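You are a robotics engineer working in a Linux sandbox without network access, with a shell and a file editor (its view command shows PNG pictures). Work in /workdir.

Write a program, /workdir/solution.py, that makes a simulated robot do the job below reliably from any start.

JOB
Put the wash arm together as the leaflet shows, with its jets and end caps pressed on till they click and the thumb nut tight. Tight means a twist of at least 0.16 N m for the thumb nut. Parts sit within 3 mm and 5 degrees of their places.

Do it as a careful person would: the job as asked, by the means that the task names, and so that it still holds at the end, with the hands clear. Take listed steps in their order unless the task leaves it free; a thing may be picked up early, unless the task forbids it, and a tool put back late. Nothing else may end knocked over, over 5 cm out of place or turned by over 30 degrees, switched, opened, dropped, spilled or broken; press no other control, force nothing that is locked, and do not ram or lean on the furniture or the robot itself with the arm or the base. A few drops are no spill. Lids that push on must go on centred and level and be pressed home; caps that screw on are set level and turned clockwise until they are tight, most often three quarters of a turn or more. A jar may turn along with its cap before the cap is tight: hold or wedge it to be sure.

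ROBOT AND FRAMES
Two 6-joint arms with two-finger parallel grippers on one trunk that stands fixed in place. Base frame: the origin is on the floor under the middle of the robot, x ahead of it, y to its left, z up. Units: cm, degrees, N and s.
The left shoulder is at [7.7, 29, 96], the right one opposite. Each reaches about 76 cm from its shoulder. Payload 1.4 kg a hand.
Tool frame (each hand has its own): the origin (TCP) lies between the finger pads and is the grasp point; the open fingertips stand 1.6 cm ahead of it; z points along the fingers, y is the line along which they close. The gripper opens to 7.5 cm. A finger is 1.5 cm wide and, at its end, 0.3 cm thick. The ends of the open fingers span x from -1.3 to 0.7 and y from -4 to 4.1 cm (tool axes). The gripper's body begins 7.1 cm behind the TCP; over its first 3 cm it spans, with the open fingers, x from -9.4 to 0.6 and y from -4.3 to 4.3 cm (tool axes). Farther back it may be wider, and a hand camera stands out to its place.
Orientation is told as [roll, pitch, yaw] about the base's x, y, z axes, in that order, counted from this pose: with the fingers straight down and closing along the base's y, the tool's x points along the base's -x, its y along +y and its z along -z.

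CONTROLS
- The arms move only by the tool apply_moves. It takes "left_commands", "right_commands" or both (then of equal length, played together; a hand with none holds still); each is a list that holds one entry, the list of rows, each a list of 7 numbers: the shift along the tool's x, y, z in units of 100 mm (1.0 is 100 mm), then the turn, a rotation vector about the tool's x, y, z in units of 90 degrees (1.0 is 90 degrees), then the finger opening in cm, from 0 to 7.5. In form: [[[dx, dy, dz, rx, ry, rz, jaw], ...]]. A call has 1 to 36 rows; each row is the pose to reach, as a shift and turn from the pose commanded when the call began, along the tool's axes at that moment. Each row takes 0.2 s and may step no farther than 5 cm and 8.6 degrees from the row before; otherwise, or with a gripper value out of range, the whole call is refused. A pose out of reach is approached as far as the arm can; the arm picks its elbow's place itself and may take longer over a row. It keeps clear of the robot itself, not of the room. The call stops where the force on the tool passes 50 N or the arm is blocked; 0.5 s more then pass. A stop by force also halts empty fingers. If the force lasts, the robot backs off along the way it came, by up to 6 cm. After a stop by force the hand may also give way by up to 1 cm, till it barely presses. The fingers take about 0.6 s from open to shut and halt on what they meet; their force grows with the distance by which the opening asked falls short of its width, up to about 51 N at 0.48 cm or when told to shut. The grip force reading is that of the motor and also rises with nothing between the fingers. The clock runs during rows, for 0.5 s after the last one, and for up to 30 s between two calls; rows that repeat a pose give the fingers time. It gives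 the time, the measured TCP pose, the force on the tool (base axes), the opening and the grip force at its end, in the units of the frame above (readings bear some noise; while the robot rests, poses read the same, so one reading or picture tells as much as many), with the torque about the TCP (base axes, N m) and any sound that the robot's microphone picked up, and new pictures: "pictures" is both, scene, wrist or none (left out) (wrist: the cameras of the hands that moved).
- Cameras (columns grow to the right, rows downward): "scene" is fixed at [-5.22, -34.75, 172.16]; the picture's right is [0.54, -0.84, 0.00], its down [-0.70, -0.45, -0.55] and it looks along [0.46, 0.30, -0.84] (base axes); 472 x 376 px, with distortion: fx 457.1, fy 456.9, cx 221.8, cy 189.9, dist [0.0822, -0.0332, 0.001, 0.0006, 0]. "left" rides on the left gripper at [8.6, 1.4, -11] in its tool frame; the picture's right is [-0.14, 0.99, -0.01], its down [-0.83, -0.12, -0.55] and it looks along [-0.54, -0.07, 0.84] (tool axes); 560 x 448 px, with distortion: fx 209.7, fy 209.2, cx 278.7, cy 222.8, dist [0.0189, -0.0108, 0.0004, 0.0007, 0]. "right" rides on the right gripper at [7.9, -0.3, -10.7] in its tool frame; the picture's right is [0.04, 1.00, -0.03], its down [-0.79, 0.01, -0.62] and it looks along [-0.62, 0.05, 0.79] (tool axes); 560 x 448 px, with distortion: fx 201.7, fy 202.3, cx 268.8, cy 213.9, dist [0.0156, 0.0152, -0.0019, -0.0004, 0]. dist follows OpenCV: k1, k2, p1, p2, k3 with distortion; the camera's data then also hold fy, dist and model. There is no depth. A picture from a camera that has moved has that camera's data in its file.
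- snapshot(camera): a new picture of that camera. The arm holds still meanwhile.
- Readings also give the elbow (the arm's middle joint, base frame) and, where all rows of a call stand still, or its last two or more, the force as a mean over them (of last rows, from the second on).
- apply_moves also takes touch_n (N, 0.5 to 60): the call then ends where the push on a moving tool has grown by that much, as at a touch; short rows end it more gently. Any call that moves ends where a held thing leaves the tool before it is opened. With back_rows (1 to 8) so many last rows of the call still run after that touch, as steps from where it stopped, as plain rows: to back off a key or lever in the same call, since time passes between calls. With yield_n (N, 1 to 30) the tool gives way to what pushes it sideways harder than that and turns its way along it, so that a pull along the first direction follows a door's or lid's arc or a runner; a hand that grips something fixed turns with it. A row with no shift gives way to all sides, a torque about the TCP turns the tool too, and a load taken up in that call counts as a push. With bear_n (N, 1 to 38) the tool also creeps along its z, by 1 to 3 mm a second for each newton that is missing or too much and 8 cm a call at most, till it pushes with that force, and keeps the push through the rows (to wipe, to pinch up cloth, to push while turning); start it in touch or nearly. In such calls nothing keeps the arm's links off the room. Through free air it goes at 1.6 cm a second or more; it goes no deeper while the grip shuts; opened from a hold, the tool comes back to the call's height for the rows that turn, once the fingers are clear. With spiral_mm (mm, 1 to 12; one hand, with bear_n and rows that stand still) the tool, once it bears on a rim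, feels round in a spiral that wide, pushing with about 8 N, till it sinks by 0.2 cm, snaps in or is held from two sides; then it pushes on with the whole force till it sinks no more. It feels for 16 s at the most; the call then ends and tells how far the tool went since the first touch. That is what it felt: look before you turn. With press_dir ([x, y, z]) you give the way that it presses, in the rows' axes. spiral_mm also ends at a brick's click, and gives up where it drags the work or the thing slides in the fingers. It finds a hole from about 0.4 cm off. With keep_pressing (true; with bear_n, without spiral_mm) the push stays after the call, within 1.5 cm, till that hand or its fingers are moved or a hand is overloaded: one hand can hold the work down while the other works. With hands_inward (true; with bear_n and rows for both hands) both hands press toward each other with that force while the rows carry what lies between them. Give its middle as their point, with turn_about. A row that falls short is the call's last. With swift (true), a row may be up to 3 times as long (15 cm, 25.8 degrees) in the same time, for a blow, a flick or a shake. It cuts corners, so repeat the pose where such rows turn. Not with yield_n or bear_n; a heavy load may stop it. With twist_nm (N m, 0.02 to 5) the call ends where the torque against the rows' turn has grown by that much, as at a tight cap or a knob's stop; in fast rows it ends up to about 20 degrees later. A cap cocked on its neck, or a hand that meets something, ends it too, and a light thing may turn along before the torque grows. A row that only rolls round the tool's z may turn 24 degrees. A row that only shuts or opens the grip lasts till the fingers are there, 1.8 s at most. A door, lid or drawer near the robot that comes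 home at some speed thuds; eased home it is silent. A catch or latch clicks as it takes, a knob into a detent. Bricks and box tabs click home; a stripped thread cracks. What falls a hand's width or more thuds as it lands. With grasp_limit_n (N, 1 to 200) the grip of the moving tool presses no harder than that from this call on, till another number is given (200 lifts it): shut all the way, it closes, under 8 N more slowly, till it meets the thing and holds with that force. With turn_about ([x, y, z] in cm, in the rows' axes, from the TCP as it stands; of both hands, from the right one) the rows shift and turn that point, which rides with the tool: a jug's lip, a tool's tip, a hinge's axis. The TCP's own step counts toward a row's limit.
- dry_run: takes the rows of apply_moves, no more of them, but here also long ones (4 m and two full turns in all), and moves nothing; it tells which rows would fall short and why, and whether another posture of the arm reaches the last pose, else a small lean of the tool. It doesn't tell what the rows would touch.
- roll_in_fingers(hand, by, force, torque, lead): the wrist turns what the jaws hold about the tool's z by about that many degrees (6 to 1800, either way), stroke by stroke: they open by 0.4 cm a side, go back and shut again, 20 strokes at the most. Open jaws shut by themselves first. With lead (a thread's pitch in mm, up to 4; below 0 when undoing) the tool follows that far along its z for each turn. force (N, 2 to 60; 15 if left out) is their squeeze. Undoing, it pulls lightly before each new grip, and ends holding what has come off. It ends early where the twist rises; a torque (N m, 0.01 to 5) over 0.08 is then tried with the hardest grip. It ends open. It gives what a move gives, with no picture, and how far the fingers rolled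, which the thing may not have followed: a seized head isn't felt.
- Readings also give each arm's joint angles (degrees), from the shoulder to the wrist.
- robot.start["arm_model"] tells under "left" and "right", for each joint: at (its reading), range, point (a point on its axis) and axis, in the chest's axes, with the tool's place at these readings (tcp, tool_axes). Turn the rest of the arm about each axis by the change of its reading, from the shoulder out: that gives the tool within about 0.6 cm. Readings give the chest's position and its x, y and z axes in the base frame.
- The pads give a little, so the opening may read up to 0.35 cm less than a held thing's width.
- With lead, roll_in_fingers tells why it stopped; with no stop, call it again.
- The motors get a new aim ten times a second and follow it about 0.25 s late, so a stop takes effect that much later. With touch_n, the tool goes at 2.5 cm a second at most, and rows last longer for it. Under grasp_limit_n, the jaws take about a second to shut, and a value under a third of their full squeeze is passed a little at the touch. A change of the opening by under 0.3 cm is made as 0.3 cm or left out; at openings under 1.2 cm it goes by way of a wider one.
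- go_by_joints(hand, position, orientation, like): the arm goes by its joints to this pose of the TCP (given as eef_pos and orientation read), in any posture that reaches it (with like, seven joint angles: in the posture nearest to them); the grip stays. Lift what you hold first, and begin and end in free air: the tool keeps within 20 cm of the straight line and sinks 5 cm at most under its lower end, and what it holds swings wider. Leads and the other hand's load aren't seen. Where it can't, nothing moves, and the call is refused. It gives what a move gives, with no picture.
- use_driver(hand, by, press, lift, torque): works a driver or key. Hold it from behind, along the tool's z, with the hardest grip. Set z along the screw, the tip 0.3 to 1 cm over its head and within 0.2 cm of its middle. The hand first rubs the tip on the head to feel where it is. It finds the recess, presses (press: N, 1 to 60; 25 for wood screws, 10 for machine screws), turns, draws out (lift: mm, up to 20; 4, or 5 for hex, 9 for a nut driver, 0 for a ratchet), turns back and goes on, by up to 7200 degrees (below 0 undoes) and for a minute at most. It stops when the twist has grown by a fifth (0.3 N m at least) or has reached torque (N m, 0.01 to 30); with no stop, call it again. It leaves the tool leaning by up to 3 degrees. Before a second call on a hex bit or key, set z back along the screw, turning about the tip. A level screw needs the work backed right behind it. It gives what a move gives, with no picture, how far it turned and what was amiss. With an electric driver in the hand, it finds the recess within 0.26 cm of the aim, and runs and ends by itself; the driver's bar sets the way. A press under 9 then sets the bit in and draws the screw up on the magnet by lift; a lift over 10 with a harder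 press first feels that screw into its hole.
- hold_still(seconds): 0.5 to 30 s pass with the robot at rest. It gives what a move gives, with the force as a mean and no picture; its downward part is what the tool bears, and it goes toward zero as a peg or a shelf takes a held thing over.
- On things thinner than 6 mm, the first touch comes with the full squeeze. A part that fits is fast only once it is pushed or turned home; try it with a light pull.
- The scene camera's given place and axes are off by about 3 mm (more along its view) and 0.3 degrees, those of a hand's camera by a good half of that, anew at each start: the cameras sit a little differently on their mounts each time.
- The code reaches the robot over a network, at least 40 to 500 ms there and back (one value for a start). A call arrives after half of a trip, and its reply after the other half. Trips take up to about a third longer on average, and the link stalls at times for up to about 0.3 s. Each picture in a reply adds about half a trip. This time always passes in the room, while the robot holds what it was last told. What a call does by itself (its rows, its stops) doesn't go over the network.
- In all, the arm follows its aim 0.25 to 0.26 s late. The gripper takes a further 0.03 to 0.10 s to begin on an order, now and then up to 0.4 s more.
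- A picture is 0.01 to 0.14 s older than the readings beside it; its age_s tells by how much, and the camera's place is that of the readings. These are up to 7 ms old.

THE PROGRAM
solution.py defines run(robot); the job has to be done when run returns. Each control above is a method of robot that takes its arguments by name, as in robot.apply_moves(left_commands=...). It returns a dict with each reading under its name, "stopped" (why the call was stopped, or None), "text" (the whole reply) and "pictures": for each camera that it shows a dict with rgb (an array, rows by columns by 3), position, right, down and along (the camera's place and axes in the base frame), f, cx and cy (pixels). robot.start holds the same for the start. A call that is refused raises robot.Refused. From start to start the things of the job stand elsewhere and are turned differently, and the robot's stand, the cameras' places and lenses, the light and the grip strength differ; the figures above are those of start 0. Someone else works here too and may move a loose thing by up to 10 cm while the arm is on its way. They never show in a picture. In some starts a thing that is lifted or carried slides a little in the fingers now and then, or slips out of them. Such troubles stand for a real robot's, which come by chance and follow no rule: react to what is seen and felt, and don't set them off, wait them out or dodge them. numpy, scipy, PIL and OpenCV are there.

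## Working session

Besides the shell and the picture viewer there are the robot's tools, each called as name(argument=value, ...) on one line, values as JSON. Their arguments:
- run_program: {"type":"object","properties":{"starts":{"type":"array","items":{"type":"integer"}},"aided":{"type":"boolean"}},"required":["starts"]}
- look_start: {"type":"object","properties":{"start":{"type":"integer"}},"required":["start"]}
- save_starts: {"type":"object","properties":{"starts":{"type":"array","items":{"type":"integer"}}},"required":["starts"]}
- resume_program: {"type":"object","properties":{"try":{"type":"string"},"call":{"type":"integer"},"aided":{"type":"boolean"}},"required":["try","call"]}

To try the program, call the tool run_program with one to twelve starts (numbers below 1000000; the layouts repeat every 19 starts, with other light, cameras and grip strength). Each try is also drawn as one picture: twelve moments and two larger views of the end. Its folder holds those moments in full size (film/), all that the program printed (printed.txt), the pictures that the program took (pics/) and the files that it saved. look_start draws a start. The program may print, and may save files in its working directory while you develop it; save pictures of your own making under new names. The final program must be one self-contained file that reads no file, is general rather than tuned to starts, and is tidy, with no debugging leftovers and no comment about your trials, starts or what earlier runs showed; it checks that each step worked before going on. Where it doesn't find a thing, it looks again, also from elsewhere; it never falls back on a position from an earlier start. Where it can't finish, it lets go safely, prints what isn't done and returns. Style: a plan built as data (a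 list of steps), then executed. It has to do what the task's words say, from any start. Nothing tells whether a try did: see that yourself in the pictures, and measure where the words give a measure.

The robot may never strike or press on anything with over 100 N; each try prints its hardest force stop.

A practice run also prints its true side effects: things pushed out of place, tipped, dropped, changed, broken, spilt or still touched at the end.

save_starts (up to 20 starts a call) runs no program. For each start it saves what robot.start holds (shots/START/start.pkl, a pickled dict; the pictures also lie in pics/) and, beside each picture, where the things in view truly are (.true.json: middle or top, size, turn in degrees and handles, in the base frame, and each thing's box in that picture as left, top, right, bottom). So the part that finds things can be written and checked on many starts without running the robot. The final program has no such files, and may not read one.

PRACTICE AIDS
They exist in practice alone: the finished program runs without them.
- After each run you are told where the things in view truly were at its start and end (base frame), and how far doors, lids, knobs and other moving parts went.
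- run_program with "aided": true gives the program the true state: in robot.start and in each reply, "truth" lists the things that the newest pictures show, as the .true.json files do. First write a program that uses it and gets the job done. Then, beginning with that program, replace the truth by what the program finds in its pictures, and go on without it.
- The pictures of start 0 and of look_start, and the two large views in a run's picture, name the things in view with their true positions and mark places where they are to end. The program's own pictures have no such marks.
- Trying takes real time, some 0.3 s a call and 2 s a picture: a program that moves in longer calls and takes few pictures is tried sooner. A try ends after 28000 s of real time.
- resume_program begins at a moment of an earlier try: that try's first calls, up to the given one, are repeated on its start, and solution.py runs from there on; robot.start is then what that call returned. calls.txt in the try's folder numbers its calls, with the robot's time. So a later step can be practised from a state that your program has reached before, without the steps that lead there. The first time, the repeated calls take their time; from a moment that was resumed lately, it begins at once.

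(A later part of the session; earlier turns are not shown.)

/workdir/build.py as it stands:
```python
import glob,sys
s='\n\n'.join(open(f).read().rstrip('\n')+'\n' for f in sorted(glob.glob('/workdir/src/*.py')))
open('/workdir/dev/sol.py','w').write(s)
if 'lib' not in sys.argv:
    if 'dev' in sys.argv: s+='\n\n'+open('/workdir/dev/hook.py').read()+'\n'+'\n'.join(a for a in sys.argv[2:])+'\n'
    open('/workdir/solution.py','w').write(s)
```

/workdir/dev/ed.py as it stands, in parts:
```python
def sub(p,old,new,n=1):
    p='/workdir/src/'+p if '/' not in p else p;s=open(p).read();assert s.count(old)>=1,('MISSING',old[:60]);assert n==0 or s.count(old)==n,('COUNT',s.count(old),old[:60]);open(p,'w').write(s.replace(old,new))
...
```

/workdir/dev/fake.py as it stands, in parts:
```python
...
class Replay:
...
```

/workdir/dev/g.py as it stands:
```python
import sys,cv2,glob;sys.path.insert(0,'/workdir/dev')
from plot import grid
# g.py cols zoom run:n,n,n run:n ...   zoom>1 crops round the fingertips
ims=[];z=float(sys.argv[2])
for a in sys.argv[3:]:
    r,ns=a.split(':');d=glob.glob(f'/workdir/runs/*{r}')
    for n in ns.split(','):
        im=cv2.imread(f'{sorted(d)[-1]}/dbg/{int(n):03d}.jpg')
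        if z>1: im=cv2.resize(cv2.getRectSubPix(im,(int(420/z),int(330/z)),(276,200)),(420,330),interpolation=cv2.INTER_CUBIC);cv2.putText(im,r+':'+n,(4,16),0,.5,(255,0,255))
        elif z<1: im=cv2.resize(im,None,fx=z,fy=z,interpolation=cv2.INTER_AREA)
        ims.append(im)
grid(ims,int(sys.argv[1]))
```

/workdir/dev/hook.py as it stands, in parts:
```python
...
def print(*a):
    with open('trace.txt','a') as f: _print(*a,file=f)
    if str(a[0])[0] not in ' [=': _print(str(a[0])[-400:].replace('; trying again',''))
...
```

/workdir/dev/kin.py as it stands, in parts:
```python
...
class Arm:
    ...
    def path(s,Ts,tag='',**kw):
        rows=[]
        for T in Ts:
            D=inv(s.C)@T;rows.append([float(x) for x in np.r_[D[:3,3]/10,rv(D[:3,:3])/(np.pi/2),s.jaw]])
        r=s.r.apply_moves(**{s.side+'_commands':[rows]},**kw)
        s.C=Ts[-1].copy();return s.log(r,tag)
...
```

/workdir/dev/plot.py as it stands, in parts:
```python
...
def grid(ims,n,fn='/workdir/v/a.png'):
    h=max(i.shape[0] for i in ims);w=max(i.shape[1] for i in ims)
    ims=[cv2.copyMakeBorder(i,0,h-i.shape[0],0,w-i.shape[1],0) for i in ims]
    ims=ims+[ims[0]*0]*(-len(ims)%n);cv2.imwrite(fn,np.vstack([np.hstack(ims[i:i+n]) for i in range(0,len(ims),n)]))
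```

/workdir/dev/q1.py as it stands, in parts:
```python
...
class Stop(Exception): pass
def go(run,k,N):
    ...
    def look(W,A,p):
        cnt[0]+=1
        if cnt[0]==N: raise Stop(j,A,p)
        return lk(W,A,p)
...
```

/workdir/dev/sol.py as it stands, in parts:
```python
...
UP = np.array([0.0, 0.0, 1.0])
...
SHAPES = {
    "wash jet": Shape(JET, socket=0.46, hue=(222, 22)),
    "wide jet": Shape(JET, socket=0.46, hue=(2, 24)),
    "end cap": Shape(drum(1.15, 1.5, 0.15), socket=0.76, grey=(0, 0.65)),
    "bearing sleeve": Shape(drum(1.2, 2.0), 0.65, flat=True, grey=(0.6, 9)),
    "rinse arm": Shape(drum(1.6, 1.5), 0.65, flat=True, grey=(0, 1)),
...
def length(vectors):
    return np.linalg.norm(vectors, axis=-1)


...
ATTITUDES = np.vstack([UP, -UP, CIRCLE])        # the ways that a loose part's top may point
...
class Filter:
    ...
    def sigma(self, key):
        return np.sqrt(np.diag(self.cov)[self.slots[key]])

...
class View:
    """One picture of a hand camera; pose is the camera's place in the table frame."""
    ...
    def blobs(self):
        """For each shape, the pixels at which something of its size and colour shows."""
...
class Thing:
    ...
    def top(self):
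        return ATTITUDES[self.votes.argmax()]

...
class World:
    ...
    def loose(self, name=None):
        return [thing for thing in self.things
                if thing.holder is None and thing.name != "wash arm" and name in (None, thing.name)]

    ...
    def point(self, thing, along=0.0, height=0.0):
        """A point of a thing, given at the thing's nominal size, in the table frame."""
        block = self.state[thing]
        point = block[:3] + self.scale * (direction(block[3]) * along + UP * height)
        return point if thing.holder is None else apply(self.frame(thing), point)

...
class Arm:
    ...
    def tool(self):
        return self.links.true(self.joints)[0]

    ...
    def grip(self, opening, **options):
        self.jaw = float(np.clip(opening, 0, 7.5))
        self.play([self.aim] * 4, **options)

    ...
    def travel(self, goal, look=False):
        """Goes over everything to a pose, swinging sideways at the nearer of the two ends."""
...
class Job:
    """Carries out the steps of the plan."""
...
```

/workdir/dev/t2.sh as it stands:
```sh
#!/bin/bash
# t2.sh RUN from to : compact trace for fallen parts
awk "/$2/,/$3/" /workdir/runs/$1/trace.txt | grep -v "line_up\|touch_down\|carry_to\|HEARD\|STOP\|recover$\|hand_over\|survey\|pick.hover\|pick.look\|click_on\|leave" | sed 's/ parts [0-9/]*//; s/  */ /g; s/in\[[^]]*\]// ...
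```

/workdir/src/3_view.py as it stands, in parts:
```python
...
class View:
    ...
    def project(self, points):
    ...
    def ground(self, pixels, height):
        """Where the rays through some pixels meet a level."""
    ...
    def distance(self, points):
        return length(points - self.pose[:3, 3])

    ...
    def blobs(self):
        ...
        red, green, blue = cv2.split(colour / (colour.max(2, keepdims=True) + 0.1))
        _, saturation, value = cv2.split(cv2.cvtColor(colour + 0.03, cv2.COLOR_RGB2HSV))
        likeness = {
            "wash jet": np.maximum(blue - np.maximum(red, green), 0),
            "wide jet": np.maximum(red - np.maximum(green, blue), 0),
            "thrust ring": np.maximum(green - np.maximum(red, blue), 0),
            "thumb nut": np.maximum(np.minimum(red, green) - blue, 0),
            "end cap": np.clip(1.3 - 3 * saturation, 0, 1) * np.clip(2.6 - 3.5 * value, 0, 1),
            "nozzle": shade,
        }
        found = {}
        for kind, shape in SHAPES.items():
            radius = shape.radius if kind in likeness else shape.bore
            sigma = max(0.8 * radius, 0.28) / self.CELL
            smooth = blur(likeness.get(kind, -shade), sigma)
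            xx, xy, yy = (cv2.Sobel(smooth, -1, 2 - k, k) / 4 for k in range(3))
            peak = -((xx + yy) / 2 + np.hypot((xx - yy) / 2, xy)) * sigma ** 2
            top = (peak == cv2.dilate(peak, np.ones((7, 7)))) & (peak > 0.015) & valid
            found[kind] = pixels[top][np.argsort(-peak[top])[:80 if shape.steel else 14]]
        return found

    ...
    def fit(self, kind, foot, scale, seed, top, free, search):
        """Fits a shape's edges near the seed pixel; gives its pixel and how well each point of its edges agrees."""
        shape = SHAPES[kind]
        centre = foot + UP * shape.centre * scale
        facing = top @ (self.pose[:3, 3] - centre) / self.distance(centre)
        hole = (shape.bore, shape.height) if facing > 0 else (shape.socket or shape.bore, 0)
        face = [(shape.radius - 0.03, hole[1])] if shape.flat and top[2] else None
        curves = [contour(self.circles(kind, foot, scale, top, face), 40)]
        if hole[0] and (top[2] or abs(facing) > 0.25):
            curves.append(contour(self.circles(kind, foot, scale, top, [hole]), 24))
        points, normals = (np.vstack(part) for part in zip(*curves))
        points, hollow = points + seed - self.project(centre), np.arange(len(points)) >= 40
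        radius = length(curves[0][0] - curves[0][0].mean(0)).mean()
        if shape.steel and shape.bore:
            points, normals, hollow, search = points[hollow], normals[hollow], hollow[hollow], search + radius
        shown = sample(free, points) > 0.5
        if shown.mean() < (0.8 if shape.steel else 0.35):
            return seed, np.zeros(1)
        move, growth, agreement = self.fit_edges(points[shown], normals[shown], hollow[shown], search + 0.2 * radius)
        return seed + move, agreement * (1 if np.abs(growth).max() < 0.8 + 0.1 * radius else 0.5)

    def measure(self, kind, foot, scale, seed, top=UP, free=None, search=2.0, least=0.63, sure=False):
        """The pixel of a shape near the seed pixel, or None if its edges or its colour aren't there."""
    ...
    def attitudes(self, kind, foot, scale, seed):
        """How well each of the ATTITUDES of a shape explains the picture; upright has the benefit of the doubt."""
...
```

View /workdir/v/a.png

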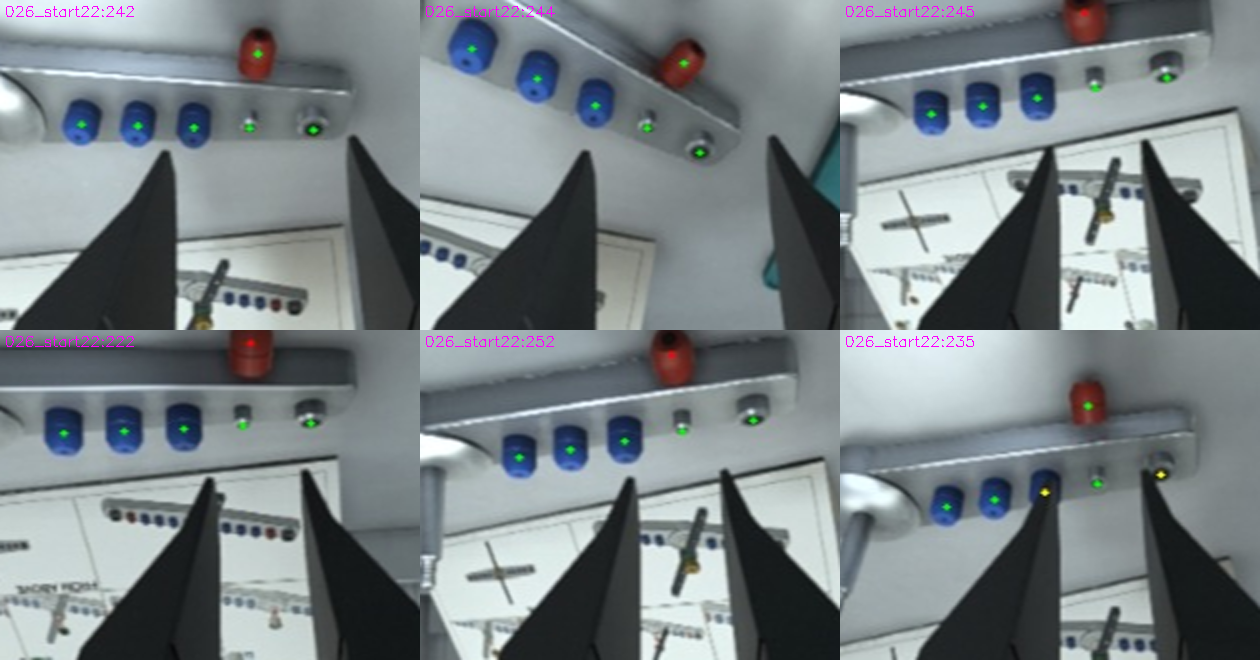

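```bash
cd /workdir; cat dev/q1.py dev/o1.py; cat src/2_filter.py
```

```text
# replay a step from its pickle, through the Job code, up to look N: q1.go(run,step,N) -> job, arm, picture
from o1 import *
from sol import *
from fake import *
class Stop(Exception): pass
def go(run,k,N):
    j,c,n=U(open(f'/workdir/runs/{run}/dbg/step{k}.pkl','rb')).load();R=Replay(run);R.i=c;j.robot=j.left.robot=j.right.robot=R;lk=World.look;cnt=[n]
    def look(W,A,p):
        cnt[0]+=1
        if cnt[0]==N: raise Stop(j,A,p)
        return lk(W,A,p)
    World.look=look
    try: j.do(j.steps[0])
    except Stop as e: return e.args
    finally: World.look=lk
if __name__=='__main__':
    j,A,p=go('025_start12',7,257);W=j.world;t=min(W.loose(),key=lambda t:length(W.point(t)-A.pad()));print([(W.point(x),x.trust) for x in W.loose('wide jet')])
    m=View.measure
    def m2(s,kind,*a,**k):
        r=m(s,kind,*a,**k)
        if kind=='wide jet': print(a[0],a[2:4],k,r)
        return r
    View.measure=m2
    v=W.look(A,p);print(t.votes[:2],t.votes[2:].max(),t.seen,t.missed,t.trust,t in W.things,v.blobs()['wide jet'])
import sys,pickle,numpy as np
sys.path.insert(0,'/workdir/dev')
import sol
np.set_printoptions(suppress=True,precision=2,linewidth=200)
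class U(pickle.Unpickler):
    def persistent_load(s,k): return None if k=='robot' else getattr(sol,k)
def load(run,k): return U(open(f'/workdir/runs/{run}/dbg/step{k}.pkl','rb')).load()[0]
if __name__=='__main__':
    run=sys.argv[1]
    for k in sys.argv[2].split(','):
        j=load(run,k);S=j.world.state
        for side in('left','right'):
            print(k,side,'off',np.degrees(S[side,'offsets']),'sd',np.degrees(S.sigma((side,'offsets'))),'sag',np.degrees(S[side,'sag']),'base',S[side,'base'][:3],np.degrees(S[side,'base'][3:]))
    st,L=pickle.load(open(f'/workdir/runs/{run}/log.pkl','rb'))
    for c in sys.argv[3:]:
        r=L[int(c)-1][2]
        for side in('left','right'): print(c,side,r[side+'_joint angles'],r[side+'_eef_pos'],r[side+'_orientation'])
# ---------------------------------------------------------------- estimation

class Filter:
    """An extended Kalman filter over named blocks of numbers."""

    def __init__(self):
        self.mean, self.cov, self.slots = np.zeros(0), np.zeros((0, 0)), {}

    def __getitem__(self, key):
        return self.mean[self.slots[key]]

    def sigma(self, key):
        return np.sqrt(np.diag(self.cov)[self.slots[key]])

    def add(self, key, mean, sigma):
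        """Starts a block, or starts it afresh."""
        if key in self.slots:
            self.drop(key)
        self.slots[key] = len(self.mean) + np.arange(len(sigma))
        self.mean = np.r_[self.mean, mean + np.zeros(len(sigma))]
        self.cov = np.pad(self.cov, (0, len(sigma)))
        self.loosen(key, sigma)

    def drop(self, key):
        gone = self.slots.pop(key)
        self.mean = np.delete(self.mean, gone)
        self.cov = np.delete(np.delete(self.cov, gone, 0), gone, 1)
        self.slots = {k: slot - len(gone) * (slot > gone[0]) for k, slot in self.slots.items()}

    def loosen(self, key, sigma):
        self.cov[self.slots[key], self.slots[key]] += np.square(sigma)

    def shift(self, key, change, sigma):
        self.mean[self.slots[key]] += change
        self.loosen(key, sigma)

    def fade(self, key, kept, sigma):
        """Lets a block with a lasting spread of sigma forget all but a share of its value."""
        slot = self.slots[key]
        self.mean[slot] *= kept
        self.cov[slot] *= kept
        self.cov[:, slot] *= kept
        self.loosen(key, np.multiply(sigma, np.sqrt(1 - kept ** 2)))

    def linearise(self, function, keys):
        """The value and the Jacobian of a function that reads the given blocks."""
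        value = np.ravel(function())
        jacobian = np.zeros((len(value), len(self.mean)))
        for index in np.unique(np.concatenate([self.slots[key] for key in keys])):
            self.mean[index] += 1e-5
            jacobian[:, index] = (np.ravel(function()) - value) / 1e-5
            self.mean[index] -= 1e-5
        return value, jacobian

    def redefine(self, key, function, keys):
        value, jacobian = self.linearise(function, keys)
        change = np.eye(len(self.mean))
        change[self.slots[key]] = jacobian
        self.mean[self.slots[key]] = value
        self.cov = change @ self.cov @ change.T

    def observe(self, function, keys, measured, sigma):
        """Takes in rows of measurements, discounting wild ones; tells which rows fit."""
        measured = np.atleast_2d(measured)
        sigma = sigma + np.zeros(measured.shape)
        prior, doubt = self.mean.copy(), np.ones((len(measured), 1))
        for _ in range(4):
            value, jacobian = self.linearise(function, keys)
            surprise = measured.ravel() - value + jacobian @ (self.mean - prior)
            reach = self.cov @ jacobian.T
            for _ in range(6):
                weight = np.linalg.inv(jacobian @ reach + np.diag((sigma ** 2 * doubt).ravel()))
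                step = reach @ weight @ surprise
                rest = (surprise - jacobian @ step).reshape(measured.shape)
                misfit = length(rest / sigma)
                doubt = 1 + (misfit[:, None] / 2.5) ** 4
            self.mean = prior + step
            if np.abs((measured - np.reshape(function(), rest.shape) - rest) / sigma).max() < 0.3:
                break
        self.cov -= reach @ weight @ reach.T
        self.cov = (self.cov + self.cov.T) / 2
        return misfit < 3.5


def associate(pixels, cov, blobs, noise):
    """Pairs expected marks with blobs so that the pairs agree with each other.

    pixels and cov are the marks' expected places and joint covariance; blobs holds the
    candidates of each mark. Gives the pairing's score, and for each mark its likeliest
    place and how many pixels that may be off: without bound if a rival pairing puts it elsewhere.
    """
    owner = np.repeat(np.arange(len(blobs)), [len(found) for found in blobs])
    spots, index = np.vstack(blobs), np.arange(len(blobs))
    noise = noise ** 2 + 0.002 * np.diag(cov).reshape(-1, 2).sum(1)

    def rate(mean, spread):
        own = spread.reshape(len(index), 2, -1, 2)[index, :, index] + noise[:, None, None] * np.eye(2)
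        miss = spots - mean[owner]
        distance = np.einsum("ni,nij,nj->n", miss, np.linalg.inv(own)[owner], miss)
        gain = 7 - distance / 2 - np.log(np.linalg.det(own))[owner] / 2
        return np.where(distance < 14, gain, -np.inf), own

    def grow(pick):
        mean, spread, free, total = pixels, cov, np.ones(len(owner), bool), 0.0
        gain, own = rate(mean, spread)
        picks = []
        while np.isfinite(gain[pick]):
            mark = owner[pick]
            total += gain[pick]
            picks.append(pick)
            link = spread[:, 2 * mark:2 * mark + 2]
            pull = link @ np.linalg.inv(own[mark])
            mean = mean + (pull @ (spots[pick] - mean[mark])).reshape(-1, 2)
            spread = spread - pull @ link.T
            free &= (owner != mark) & (length(spots - spots[pick]) > 2)
            gain, own = rate(mean, spread)
            gain[~free] = -np.inf
            pick = gain.argmax()
        rest = np.zeros(mean.shape)
        rest[owner[picks]] = (spots[picks] - mean[owner[picks]]) / 2
        return total, mean + rest, spread + np.diag(rest.ravel() ** 2)

    first, _ = rate(pixels, cov)
    tries = [grow(pick) for pick in np.argsort(-first)[:40] if np.isfinite(first[pick])]
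    score, mean, spread = max(tries, key=lambda result: result[0], default=(0.0, pixels, cov))
    slack = np.sqrt(np.diag(spread).reshape(-1, 2).max(1))
    for rivals_score, places, _ in tries:
        slack[(rivals_score > score - 2.5) & (length(places - mean) > 5 * np.sqrt(noise))] = np.inf
    return score, list(zip(mean, slack))
```

```bash
cd /workdir; python3 build.py lib; cat > dev/q2.py <<'E'
import sys
from q1 import *
run,k,N,kind=sys.argv[1],int(sys.argv[2]),int(sys.argv[3]),sys.argv[4]
import fake
sol.ATTEMPTS=5
# the drop harness' calls have to be replayed too
R0=Replay(run)
j,A,p=go(run,k,N);W=j.world;print([(W.point(x),x.trust,x.top,W.state.sigma(x)) for x in W.loose(kind)])
m=View.fit
def m2(s,kd,*a,**k):
    r=m(s,kd,*a,**k)
    if kd==kind and a[-1]!=4: print(a[0],a[2:4],a[-1],r[0],r[1].mean())
    return r
View.fit=m2
v=W.look(A,p);print([(W.point(t),t.seen,t.missed,t.trust) for t in W.loose(kind)],v.blobs()[kind])
E
cat dev/fake.py | head -40; cd dev; timeout 500 python3 q2.py 026_start22 6 245 "wide jet" 2>&1 | tail -20
```

```text
# replay a logged try through the current solution.py (commands are ignored)
import sys,pickle,os,cv2,importlib.util
sys.path.insert(0,'/workdir/dev')
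def unpack(r):
    r=dict(r);r['pictures']={k:{**p,'rgb':cv2.imdecode(p['rgb'],1)} for k,p in r['pictures'].items()};return r
class Replay:
    class Refused(Exception): pass
    def __init__(s,d):
        st,s.L=pickle.load(open(f'/workdir/runs/{d}/log.pkl','rb'));s.start=unpack(st);s.i=0
    def __getattr__(s,n):
        def f(**k):
            m,_,r=s.L[s.i];s.i+=1;assert m==n,(m,n,s.i);return unpack(r)
        return f
def load(fn='/workdir/solution.py'):
    sp=importlib.util.spec_from_file_location('solution',fn);m=importlib.util.module_from_spec(sp);sys.modules['solution']=m;sp.loader.exec_module(m);return m
if __name__=='__main__':
    os.makedirs('/tmp/rp',exist_ok=True);os.chdir('/tmp/rp');load(*sys.argv[2:]).run(Replay(sys.argv[1]))
    try: j.do(j.steps[0])
         ~~~~^^^^^^^^^^^^
  File "/workdir/dev/sol.py", line 2016, in do
    self.recover(step)
    ~~~~~~~~~~~~^^^^^^
  File "/workdir/dev/sol.py", line 1994, in recover
    arm.rise(4.0, look=True)
    ~~~~~~~~^^^^^^^^^^^^^^^^
  File "/workdir/dev/sol.py", line 1226, in rise
    return self.play(way + [self.nearest(shifted(start, UP * height))] * (1 + look), look)
           ~~~~~~~~~^^^^^^^^^^^^^^^^^^^^^^^^^^^^^^^^^^^^^^^^^^^^^^^^^^^^^^^^^^^^^^^^^^^^^^
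  File "/workdir/dev/sol.py", line 1181, in play
    reply = self.call("apply_moves", **{f"{self.side}_commands": [rows]}, pictures=pictures, **options)
  File "/workdir/dev/sol.py", line 1137, in call
    return getattr(self.robot, control)(**arguments)
           ~~~~~~~~~~~~~~~~~~~~~~~~~~~~^^^^^^^^^^^^^
  File "/workdir/dev/fake.py", line 12, in f
    m,_,r=s.L[s.i];s.i+=1;assert m==n,(m,n,s.i);return unpack(r)
                                 ^^^^
AssertionError: ('snapshot', 'apply_moves', 348)
```

```bash
cd /workdir/dev; cat > xd.py <<'E'
import sol
def emulate(first=False):
    ct=sol.Job.carry_to;done=[]
    def ct2(s,arm,heading,mouth):
        if not done:
            done.append(1)
            if first: ct(s,arm,heading,mouth)
            arm.travel(arm.tool());L=arm.load;arm.load=None;arm.grip(5);arm.load=L;arm.grip(0)
        return ct(s,arm,heading,mouth)
    sol.Job.carry_to=ct2
E
sed -i 's/^R0=.*/import xd;xd.emulate(len(sys.argv)>5)/' q2.py; timeout 500 python3 q2.py 026_start22 6 245 "wide jet" 2>&1 | tail -20
```

```text
wide jet: the wide jet didn't stay on
wide jet: the wide jet isn't where it was
wide jet: the wide jet isn't where it was
wide jet: the fingers didn't close on the wide jet
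[(array([43.91, 35.77,  0.  ]), 8, array([-0.99,  0.13,  0.  ]), array([0.3 , 0.26, 0.02, 0.2 ])), (array([ 60.31, -12.75,   0.35]), np.float64(3.3670390763385214), array([0., 0., 1.]), array([0.46, 0.29, 0.17, 0.2 ]))]
[43.91 35.77  0.  ] (array([294.13, 129.98]), array([-0.99,  0.13,  0.  ])) 4.534460246076261 [293.71 125.76] 0.6298242588664952
[(array([43.93, 35.82,  0.  ]), [], [('wide jet', 0.0, 0.0)], np.float64(5.835263872877288)), (array([ 60.37, -12.79,   0.35]), [], [], np.float64(3.3670390763385214))] [[295.05 131.18]
 [172.34 167.84]]
```

```bash
cd /workdir; cat dev/ed.py; dev/t2.sh 026_start22 "STEP 10" "STEP 12" 110 | sed 's/T\[44.0,3[56].[0-9],74.3\] 90//; s/T\[43.9,3[56].[0-9],74.3\] 90//' | awk 'NR<16 || /STEP 11/ {print; if(/STEP 11/) c=14; next} c>0 {print; c--}'; dev/t2.sh 026_start43 "STEP 10" "STEP 12" 130 | awk 'NR<16 || /STEP 11/ {print; if(/STEP 11/) c=12; next} c>0 {print; c--}';  dev/t2.sh 026_start27 "STEP 11" "STEP 12" 130 | head -12
```

```text
def sub(p,old,new,n=1):
    p='/workdir/src/'+p if '/' not in p else p;s=open(p).read();assert s.count(old)>=1,('MISSING',old[:60]);assert n==0 or s.count(old)==n,('COUNT',s.count(old),old[:60]);open(p,'w').write(s.replace(old,new))
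def between(p,a,b,new):
    p='/workdir/src/'+p if '/' not in p else p;s=open(p).read();assert s.count(a)==1,('COUNT',s.count(a),a);i=s.index(a);j=s.index(b,i+1) if b else len(s);open(p,'w').write(s[:i]+new+s[j:])
=== STEP 10 bearing sleeve@0.0 call 734 t 1841 scale 0.92
[734 1841s] slide_on bearing sleeve@0.0
[734 1841s] pick L 14 bearing sleeve[30.9 46.5 0.4]
 #370 l pick [30.8 46.3 5.9]  3/0 off[-0.0 -0.2 4.3] 1/0 v22,18,-0@142 
 DROP at [35.0 40.2 8.0]
bearing sleeve: the bearing sleeve slipped out of the fingers
[743 1866s] recover bearing sleeve@0.0
 #374 l recover.rise [34.7 40.2 11.6]  9/0 T[36.5,51.6,75.1] 90 
[747 1874s] slide_on bearing sleeve@0.0
 #375 l look_at [32.1 39.3 16.7]  10/0 T[36.5,51.6,75.1] 90 
 #376 l look_at [32.5 49.7 16.9]  5/0 T[36.5,51.6,75.1] 90 
 #377 l look_at [43.1 54.2 17.1]  3/0 T[36.5,51.6,75.1] 90 
 #378 l look_at [36.5 38.3 16.9]  10/0 T[36.5,51.6,75.1] 90 
 #379 l look_at [33.7 59.4 17.1]  1/0 T[36.5,51.6,75.1] 90 
 #380 l look_at [24.0 51.4 16.7]  3/0 T[36.5,51.6,75.1] 90 
=== STEP 11 rinse arm@0.0 call 874 t 2223 scale 0.99
[874 2223s] slide_on rinse arm@0.0
[874 2223s] pick L 14 rinse arm[35. 56.5 0.4]
 #480 l pick [34.9 56. 5.9]  2/0 off[-0.0 -0.3 4.6] 5/1 v4,0,0@0 T[36.5,51.6,75.1] 90 
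 DROP at [42.1 34.5 9.5]
rinse arm: the rinse arm slipped out of the fingers
[884 2249s] recover rinse arm@0.0
 #484 l recover.rise [42.0 34.5 12.9]  10/0 T[36.5,51.6,75.1] 90 T[42.5,37.5,76.0] 136 
[888 2256s] slide_on rinse arm@0.0
 #485 l look_at [39.3 34.1 16.9]  10/0 T[36.5,51.6,75.1] 90 T[42.5,37.5,76.0] 136 
 #486 l look_at [31.9 49.3 16.8]  5/0 T[36.5,51.6,75.1] 90 T[42.5,37.5,76.0] 136 
 #487 l look_at [42.8 54.0 17.2]  2/1 T[36.5,51.6,75.1] 90 T[42.5,37.5,76.0] 136 
 #488 l look_at [35.9 37.8 16.8]  10/0 T[36.5,51.6,75.1] 90 T[42.5,37.5,76.0] 136 
 #489 l look_at [33.4 59.3 17.1]  1/0 T[36.5,51.6,75.1] 90 T[42.5,37.5,76.0] 136 
 #490 l look_at [23.7 51.8 17.0]  3/0 T[36.5,51.6,75.1] 90 T[42.5,37.5,76.0] 136 
=== STEP 10 bearing sleeve@0.0 call 554 t 1466 scale 1.09
[554 1466s] slide_on bearing sleeve@0.0
[554 1466s] pick R 14 bearing sleeve[50.6 -11.5 0.3]
 #261 r pick [50.6 -11.3 6.8 ]  0/0 off[0.0 0.1 5.0] 1/0 v26,21,0@232
 #266 r put_down.hover [37.0 2.1 1.7 ]  1/0 load 1/0    tilt 0
 #267 r put_down.rise [36.5 1.6 5.2]  2/0 off[-0.2 -0.2 3.8] 1/0 v24,23,1@240
[569 1511s] pick L 14 bearing sleeve[36.8 2. -0. ]
 #268 l pick [36.8 2.5 6.1]  5/0 off[0.0 0.5 4.7] 1/0 v38,35,0@240
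 DROP at [43.6 9.8 6.3]
bearing sleeve: the bearing sleeve slipped out of the fingers
[579 1540s] recover bearing sleeve@0.0
 #272 l recover.rise [43.4 9.8 9.6]  5/0 T[43.0,10.2,74.6] 90
[583 1548s] slide_on bearing sleeve@0.0
 #273 l look_at [40.9 11.1 16.7]  8/0 T[43.0,10.2,74.6] 90
 #274 l look_at [36.1 43.9 16.7]  5/0 T[43.0,10.2,74.6] 90
=== STEP 11 rinse arm@0.0 call 712 t 1943 scale 1.03
[712 1943s] slide_on rinse arm@0.0
[712 1943s] pick L 14 rinse arm[41.6 50.3 0.2]
 #380 l pick [41.3 50.5 6. ]  3/0 off[-0.1 0.1 4.7] 5/1 v4,0,0@0 T[43.0,10.2,74.6] 90
 DROP at [45.6 33.8 7.7]
rinse arm: the rinse arm slipped out of the fingers
[722 1970s] recover rinse arm@0.0
 #384 l recover.rise [45.2 33.8 10.7]  10/0 T[43.0,10.2,74.6] 90 T[45.8,36.0,74.9] 162
[726 1979s] slide_on rinse arm@0.0
 #385 l look_at [42.9 33.7 16.4]  10/0 T[43.0,10.2,74.6] 90 T[45.8,36.0,74.9] 162
 #386 l look_at [35.5 43.6 16.8]  6/0 T[43.0,10.2,74.6] 90 T[45.8,36.0,74.9] 162
 #387 l look_at [46.5 48.3 17.1]  0/0 T[43.0,10.2,74.6] 90 T[45.8,36.0,74.9] 162
 #388 l look_at [39.7 32. 16.4]  10/0 T[43.0,10.2,74.6] 90 T[45.8,36.0,74.9] 162
=== STEP 11 rinse arm@0.0 call 758 t 2287 scale 1.07
[758 2287s] slide_on rinse arm@0.0
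[758 2287s] pick L 26 rinse arm[57.9 40.7 0.4]
 #390 l pick [57.6 40.5 6.3]  0/0 off[-0.3 -0.2 4.9] 4/0 v4,0,0@0 T[56.5,6.2,77.3] 180
 DROP at [56.5 19.5 8.6]
rinse arm: the rinse arm slipped out of the fingers
[767 2313s] recover rinse arm@0.0
 #394 l recover.rise [56.0 19.6 11.5]  7/0 T[56.5,6.2,77.3] 180 T[56.5,18.8,76.9] 49
[771 2322s] slide_on rinse arm@0.0
 #395 l look_at [52.7 20.3 17.4 ]  10/0 T[56.5,6.2,77.3] 180 T[56.5,18.8,76.9] 49
 #396 l look_at [42.0 32.0 16.7]  6/1 T[56.5,6.2,77.3] 180 T[56.5,18.8,76.9] 49
 #397 l look_at [53.0 35.8 17.3]  4/1 T[56.5,6.2,77.3] 180 T[56.5,18.8,76.9] 49
```

```bash
cd /workdir; python3 dev/g.py 3 0.75 026_start22:375,376,485 026_start43:273,385 026_start27:395
```

```text
(no output)
```

View /workdir/v/a.png

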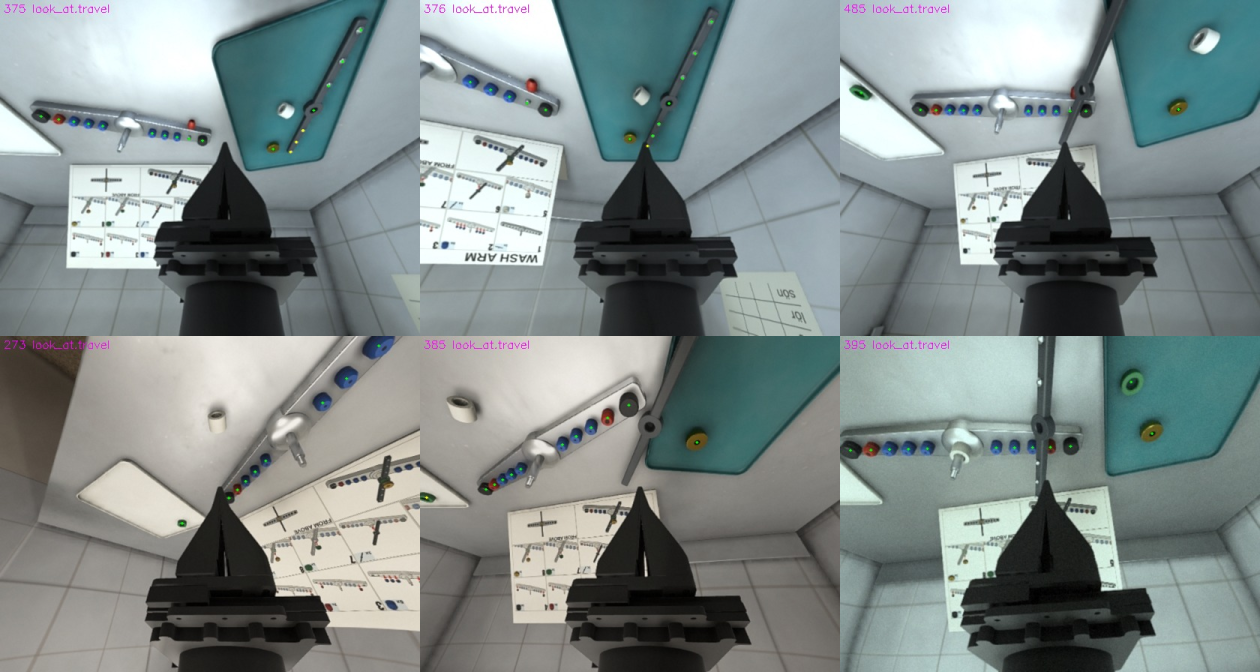

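```bash
cd /workdir; for f in runs/0{0,1}*/trace.txt runs/02[0-3]*/trace.txt; do awk -v f=$f '/=== STEP/{s=$3} /slipped out/{print f, "step", s}' $f; done; ls runs | wc -l; cat dev/p6.py | head -30
```

```text
runs/017_start7/trace.txt step 3
runs/023_start12/trace.txt step 3
runs/023_start22/trace.txt step 2
runs/023_start27/trace.txt step 2
77
# labelled close views from drop runs: p6.py OUT RUN...
from o1 import *
from sol import *
import re,os
out=[]
for run in sys.argv[2:]:
    st,L=pickle.load(open(f'/workdir/runs/{run}/log.pkl','rb'))
    for line in open(f'/workdir/runs/{run}/trace.txt'):
        m=re.match(r'=== STEP (\d+) (.*)@',line)
        if m: j=load(run,max(int(m[1]),1));kind=m[2]
        m=re.match(r'  #(\d+) c(\d+) (\w) \S+ pad\[(.*?)\].* off\[(.*?)\] 1/0 v',line)
        if not m: continue
        pad,off=(np.array(x.split(),float) for x in (m[4],m[5]))
        if 'pick.look' in line or pad[2]<2.4 or length(off[:2])>3.2: continue
        A=j.left if m[3]=='l' else j.right;r=L[int(m[2])-1][2];A.joints=A.links.read(r)[1];p=r['pictures'][A.side];w=r[A.side+'_width']
        T=[t for t in r['truth'] if t['name']==kind and length(np.array(t['centre'][:2])-(pad-off)[:2])<1.4]
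        if not T: continue
        v=View({**p,'rgb':cv2.imdecode(p['rgb'],1)},A.mount(),w);v.pose=A.tool()@A.mount();foot=A.pad()-off-UP*GRASP_HEIGHTS[kind];c=UP*SHAPES[kind].centre*j.world.scale
        b=v.blobs()[kind];e=v.project(foot+c)
        if not len(b) or length(b-e).min()>18: continue
        foot=v.ground(b[length(b-e).argmin()],(foot+c)[2])[0]-c
        out.append(dict(run=run,n=int(m[1]),kind=kind,foot=foot,scale=j.world.scale,pose=v.pose,mount=A.mount(),width=w,pic=p,tilt=T[0]['tilt'],seen=1))
pickle.dump(out,open(sys.argv[1],'wb'));print(len(out))awk: fatal: cannot open file `runs/00*/trace.txt' for reading: No such file or directory
```

```bash
cd /workdir; cp -r src src_bak8; python3 - <<'E'
import sys;sys.path.insert(0,'dev')
from ed import *
sub('3_view.py','''            "nozzle": shade,
        }
        found = {}
        for kind, shape in SHAPES.items():
''','''            "nozzle": shade,
            "anything": 2 * np.minimum(length(np.dstack(np.gradient(shade))), 0.12),
        }
        found = {}
        for kind, shape in {**SHAPES, "anything": SHAPES["bearing sleeve"]}.items():
''')
E
python3 build.py lib; cd dev; cat > q3.py <<'E'
import sys
from q1 import *
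import xd
from plot import grid
ims=[]
ct=Job.carry_to
for run,k,Ns in [('026_start22',10,(375,376,378)),('026_start43',10,(273,276,279))]:
  for N in Ns:
    Job.carry_to=ct;xd.emulate()
    j,A,p=go(run,k,N);W=j.world;v=W.look(A,p);B=v.blobs();im=p['rgb'][...,::-1].copy();kind='bearing sleeve';sh=SHAPES[kind]
    for i,b in enumerate(B['anything']):
        foot=v.ground(b,1.4)[0]-UP*1.2
        if v.distance(foot)>36: continue
        seed=v.project(foot+UP*sh.centre*W.scale);vo=v.attitudes(kind,foot,W.scale,seed);px,ag=v.fit(kind,foot,W.scale,seed,ATTITUDES[vo.argmax()],v.free,4)
        ok=v.measure(kind,foot,W.scale,seed,ATTITUDES[vo.argmax()],search=4,least=.3) is not None
        cv2.circle(im,tuple(np.int32(b)),2,(0,0,255),-1);cv2.putText(im,'%d:%.2f'%(i,ag.mean()),tuple(np.int32(b)+6),0,.4,(255,0,255) if ok else (255,0,0))
    ims.append(cv2.resize(im[:300],None,fx=1.1,fy=1.1))
grid(ims,2)
E
timeout 550 python3 q3.py 2>&1 | tail
```

```text
bearing sleeve: the bearing sleeve slipped out of the fingers
bearing sleeve: the bearing sleeve slipped out of the fingers
bearing sleeve: the bearing sleeve slipped out of the fingers
bearing sleeve: the bearing sleeve slipped out of the fingers
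bearing sleeve: the bearing sleeve slipped out of the fingers
bearing sleeve: the bearing sleeve slipped out of the fingers
```

View /workdir/v/a.png

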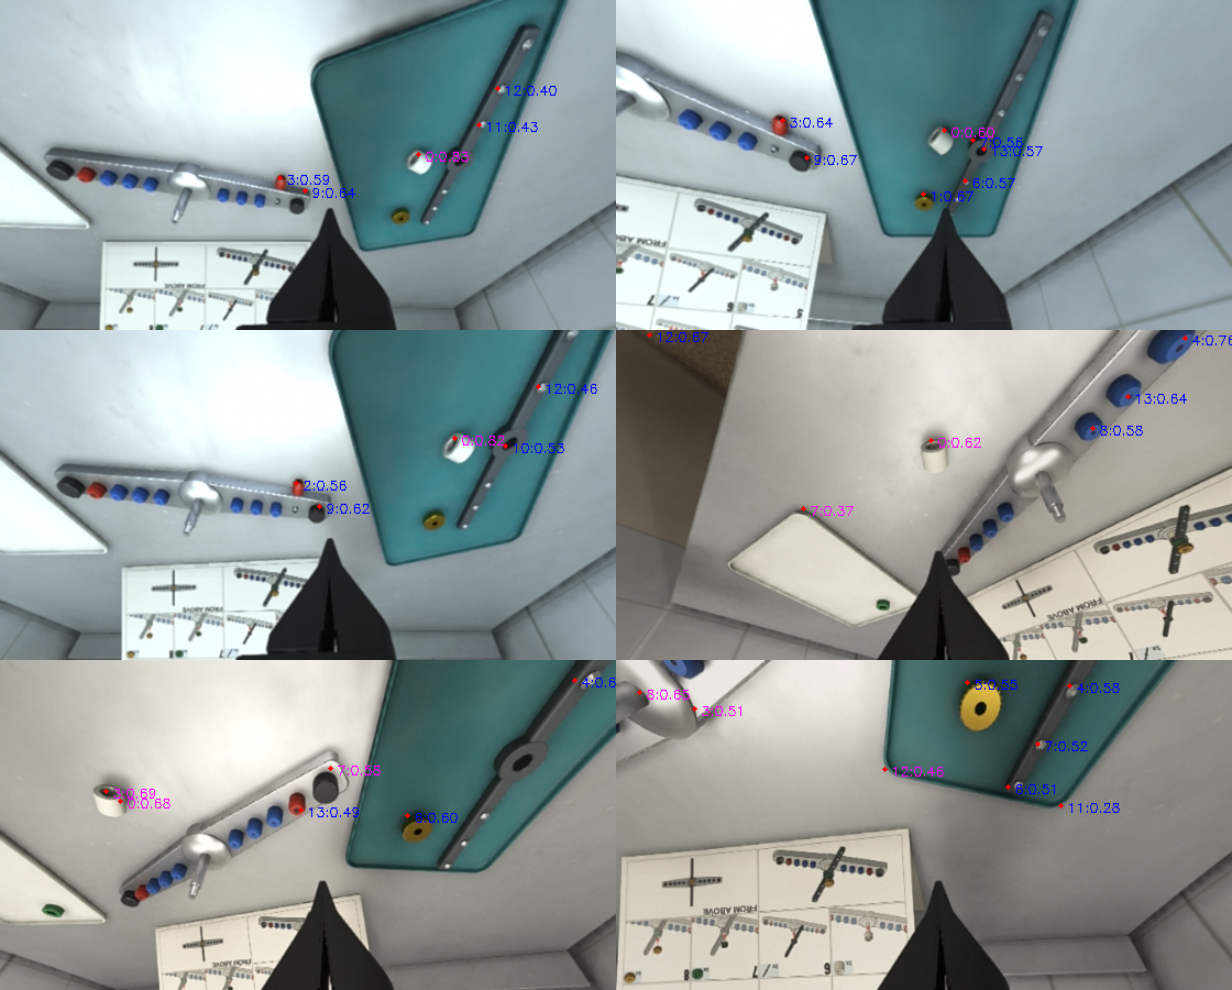

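```bash
cd /workdir; cp src_bak8/3_view.py src/; python3 - <<'E'
import sys;sys.path.insert(0,'dev')
from ed import *
sub('3_view.py','''        if shape.steel and shape.bore:
            points, normals, hollow, search = points[hollow], normals[hollow], hollow[hollow], search + radius
''','''        if shape.steel and shape.bore:
            points, normals, hollow, search = points[hollow], normals[hollow], hollow[hollow], search + radius
        elif shape.flat and not top[2]:
            search += 0.7 * radius
''')
E
python3 build.py lib; cd dev; sed -i "s/B\['anything'\]/B[kind]/; s/foot=v.ground(b,1.4)\[0\]-UP\*1.2/foot=v.ground(b,2.4)[0]-UP*2/" q3.py; timeout 550 python3 q3.py 2>&1 | grep -v slipped | tail
```

```text
(no output)
```

View /workdir/v/a.png

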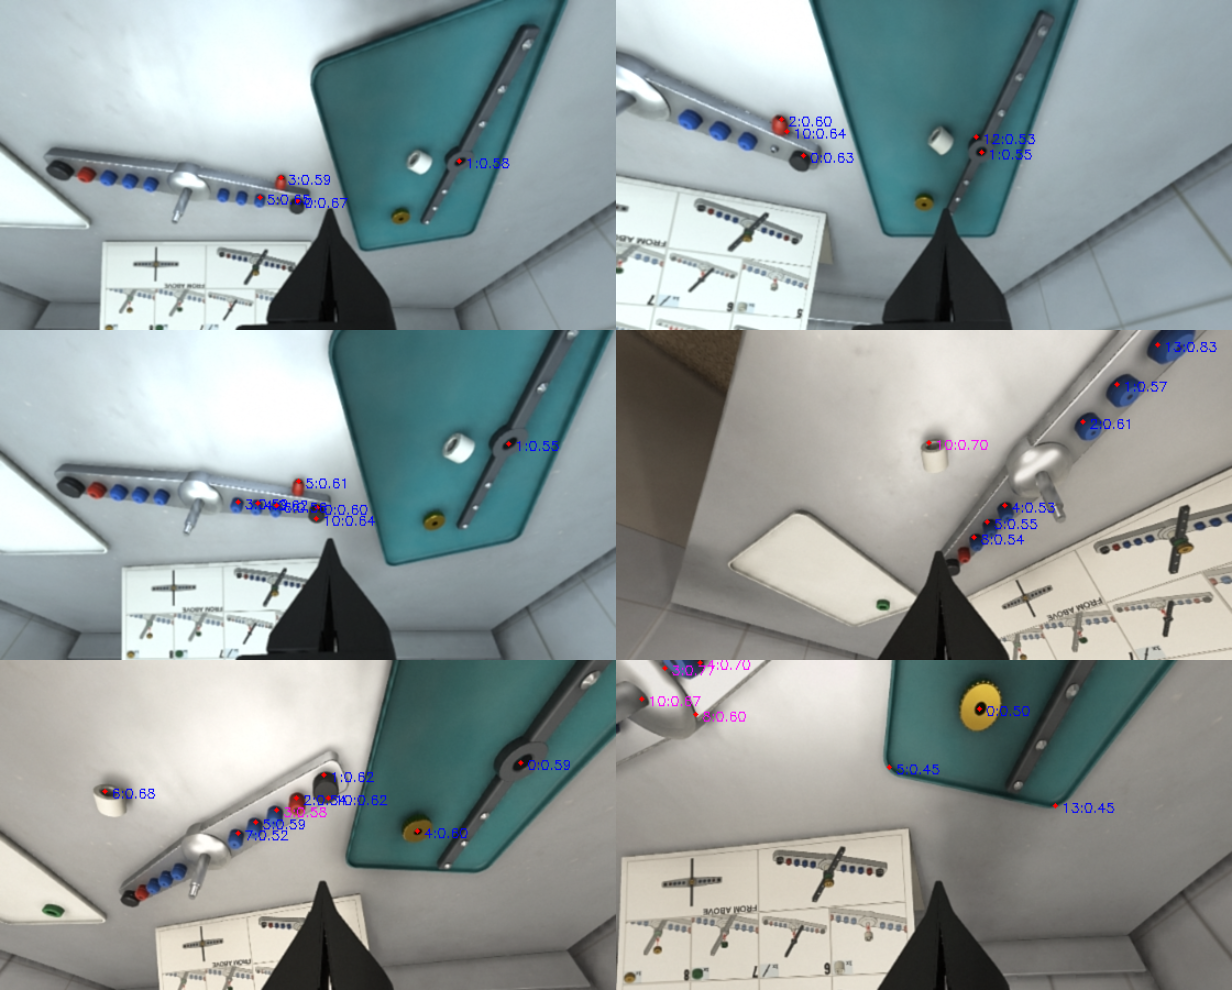

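```bash
cd /workdir; python3 - <<'E'
import sys;sys.path.insert(0,'dev')
from ed import *
sub('3_view.py','''            "nozzle": shade,
        }
        found = {}
        for kind, shape in SHAPES.items():
''','''            "nozzle": shade,
            "lying sleeve": shade,
        }
        found = {}
        for kind, shape in {**SHAPES, "lying sleeve": SHAPES["bearing sleeve"]}.items():
''')
sub('3_view.py','search += 0.7 * radius','search += 0.4 * radius')
E
python3 build.py lib; cd dev; sed -i "s/B\[kind\]/B['lying sleeve']/" q3.py; timeout 550 python3 q3.py 2>&1 | grep -v slipped | tail
```

```text
(no output)
```

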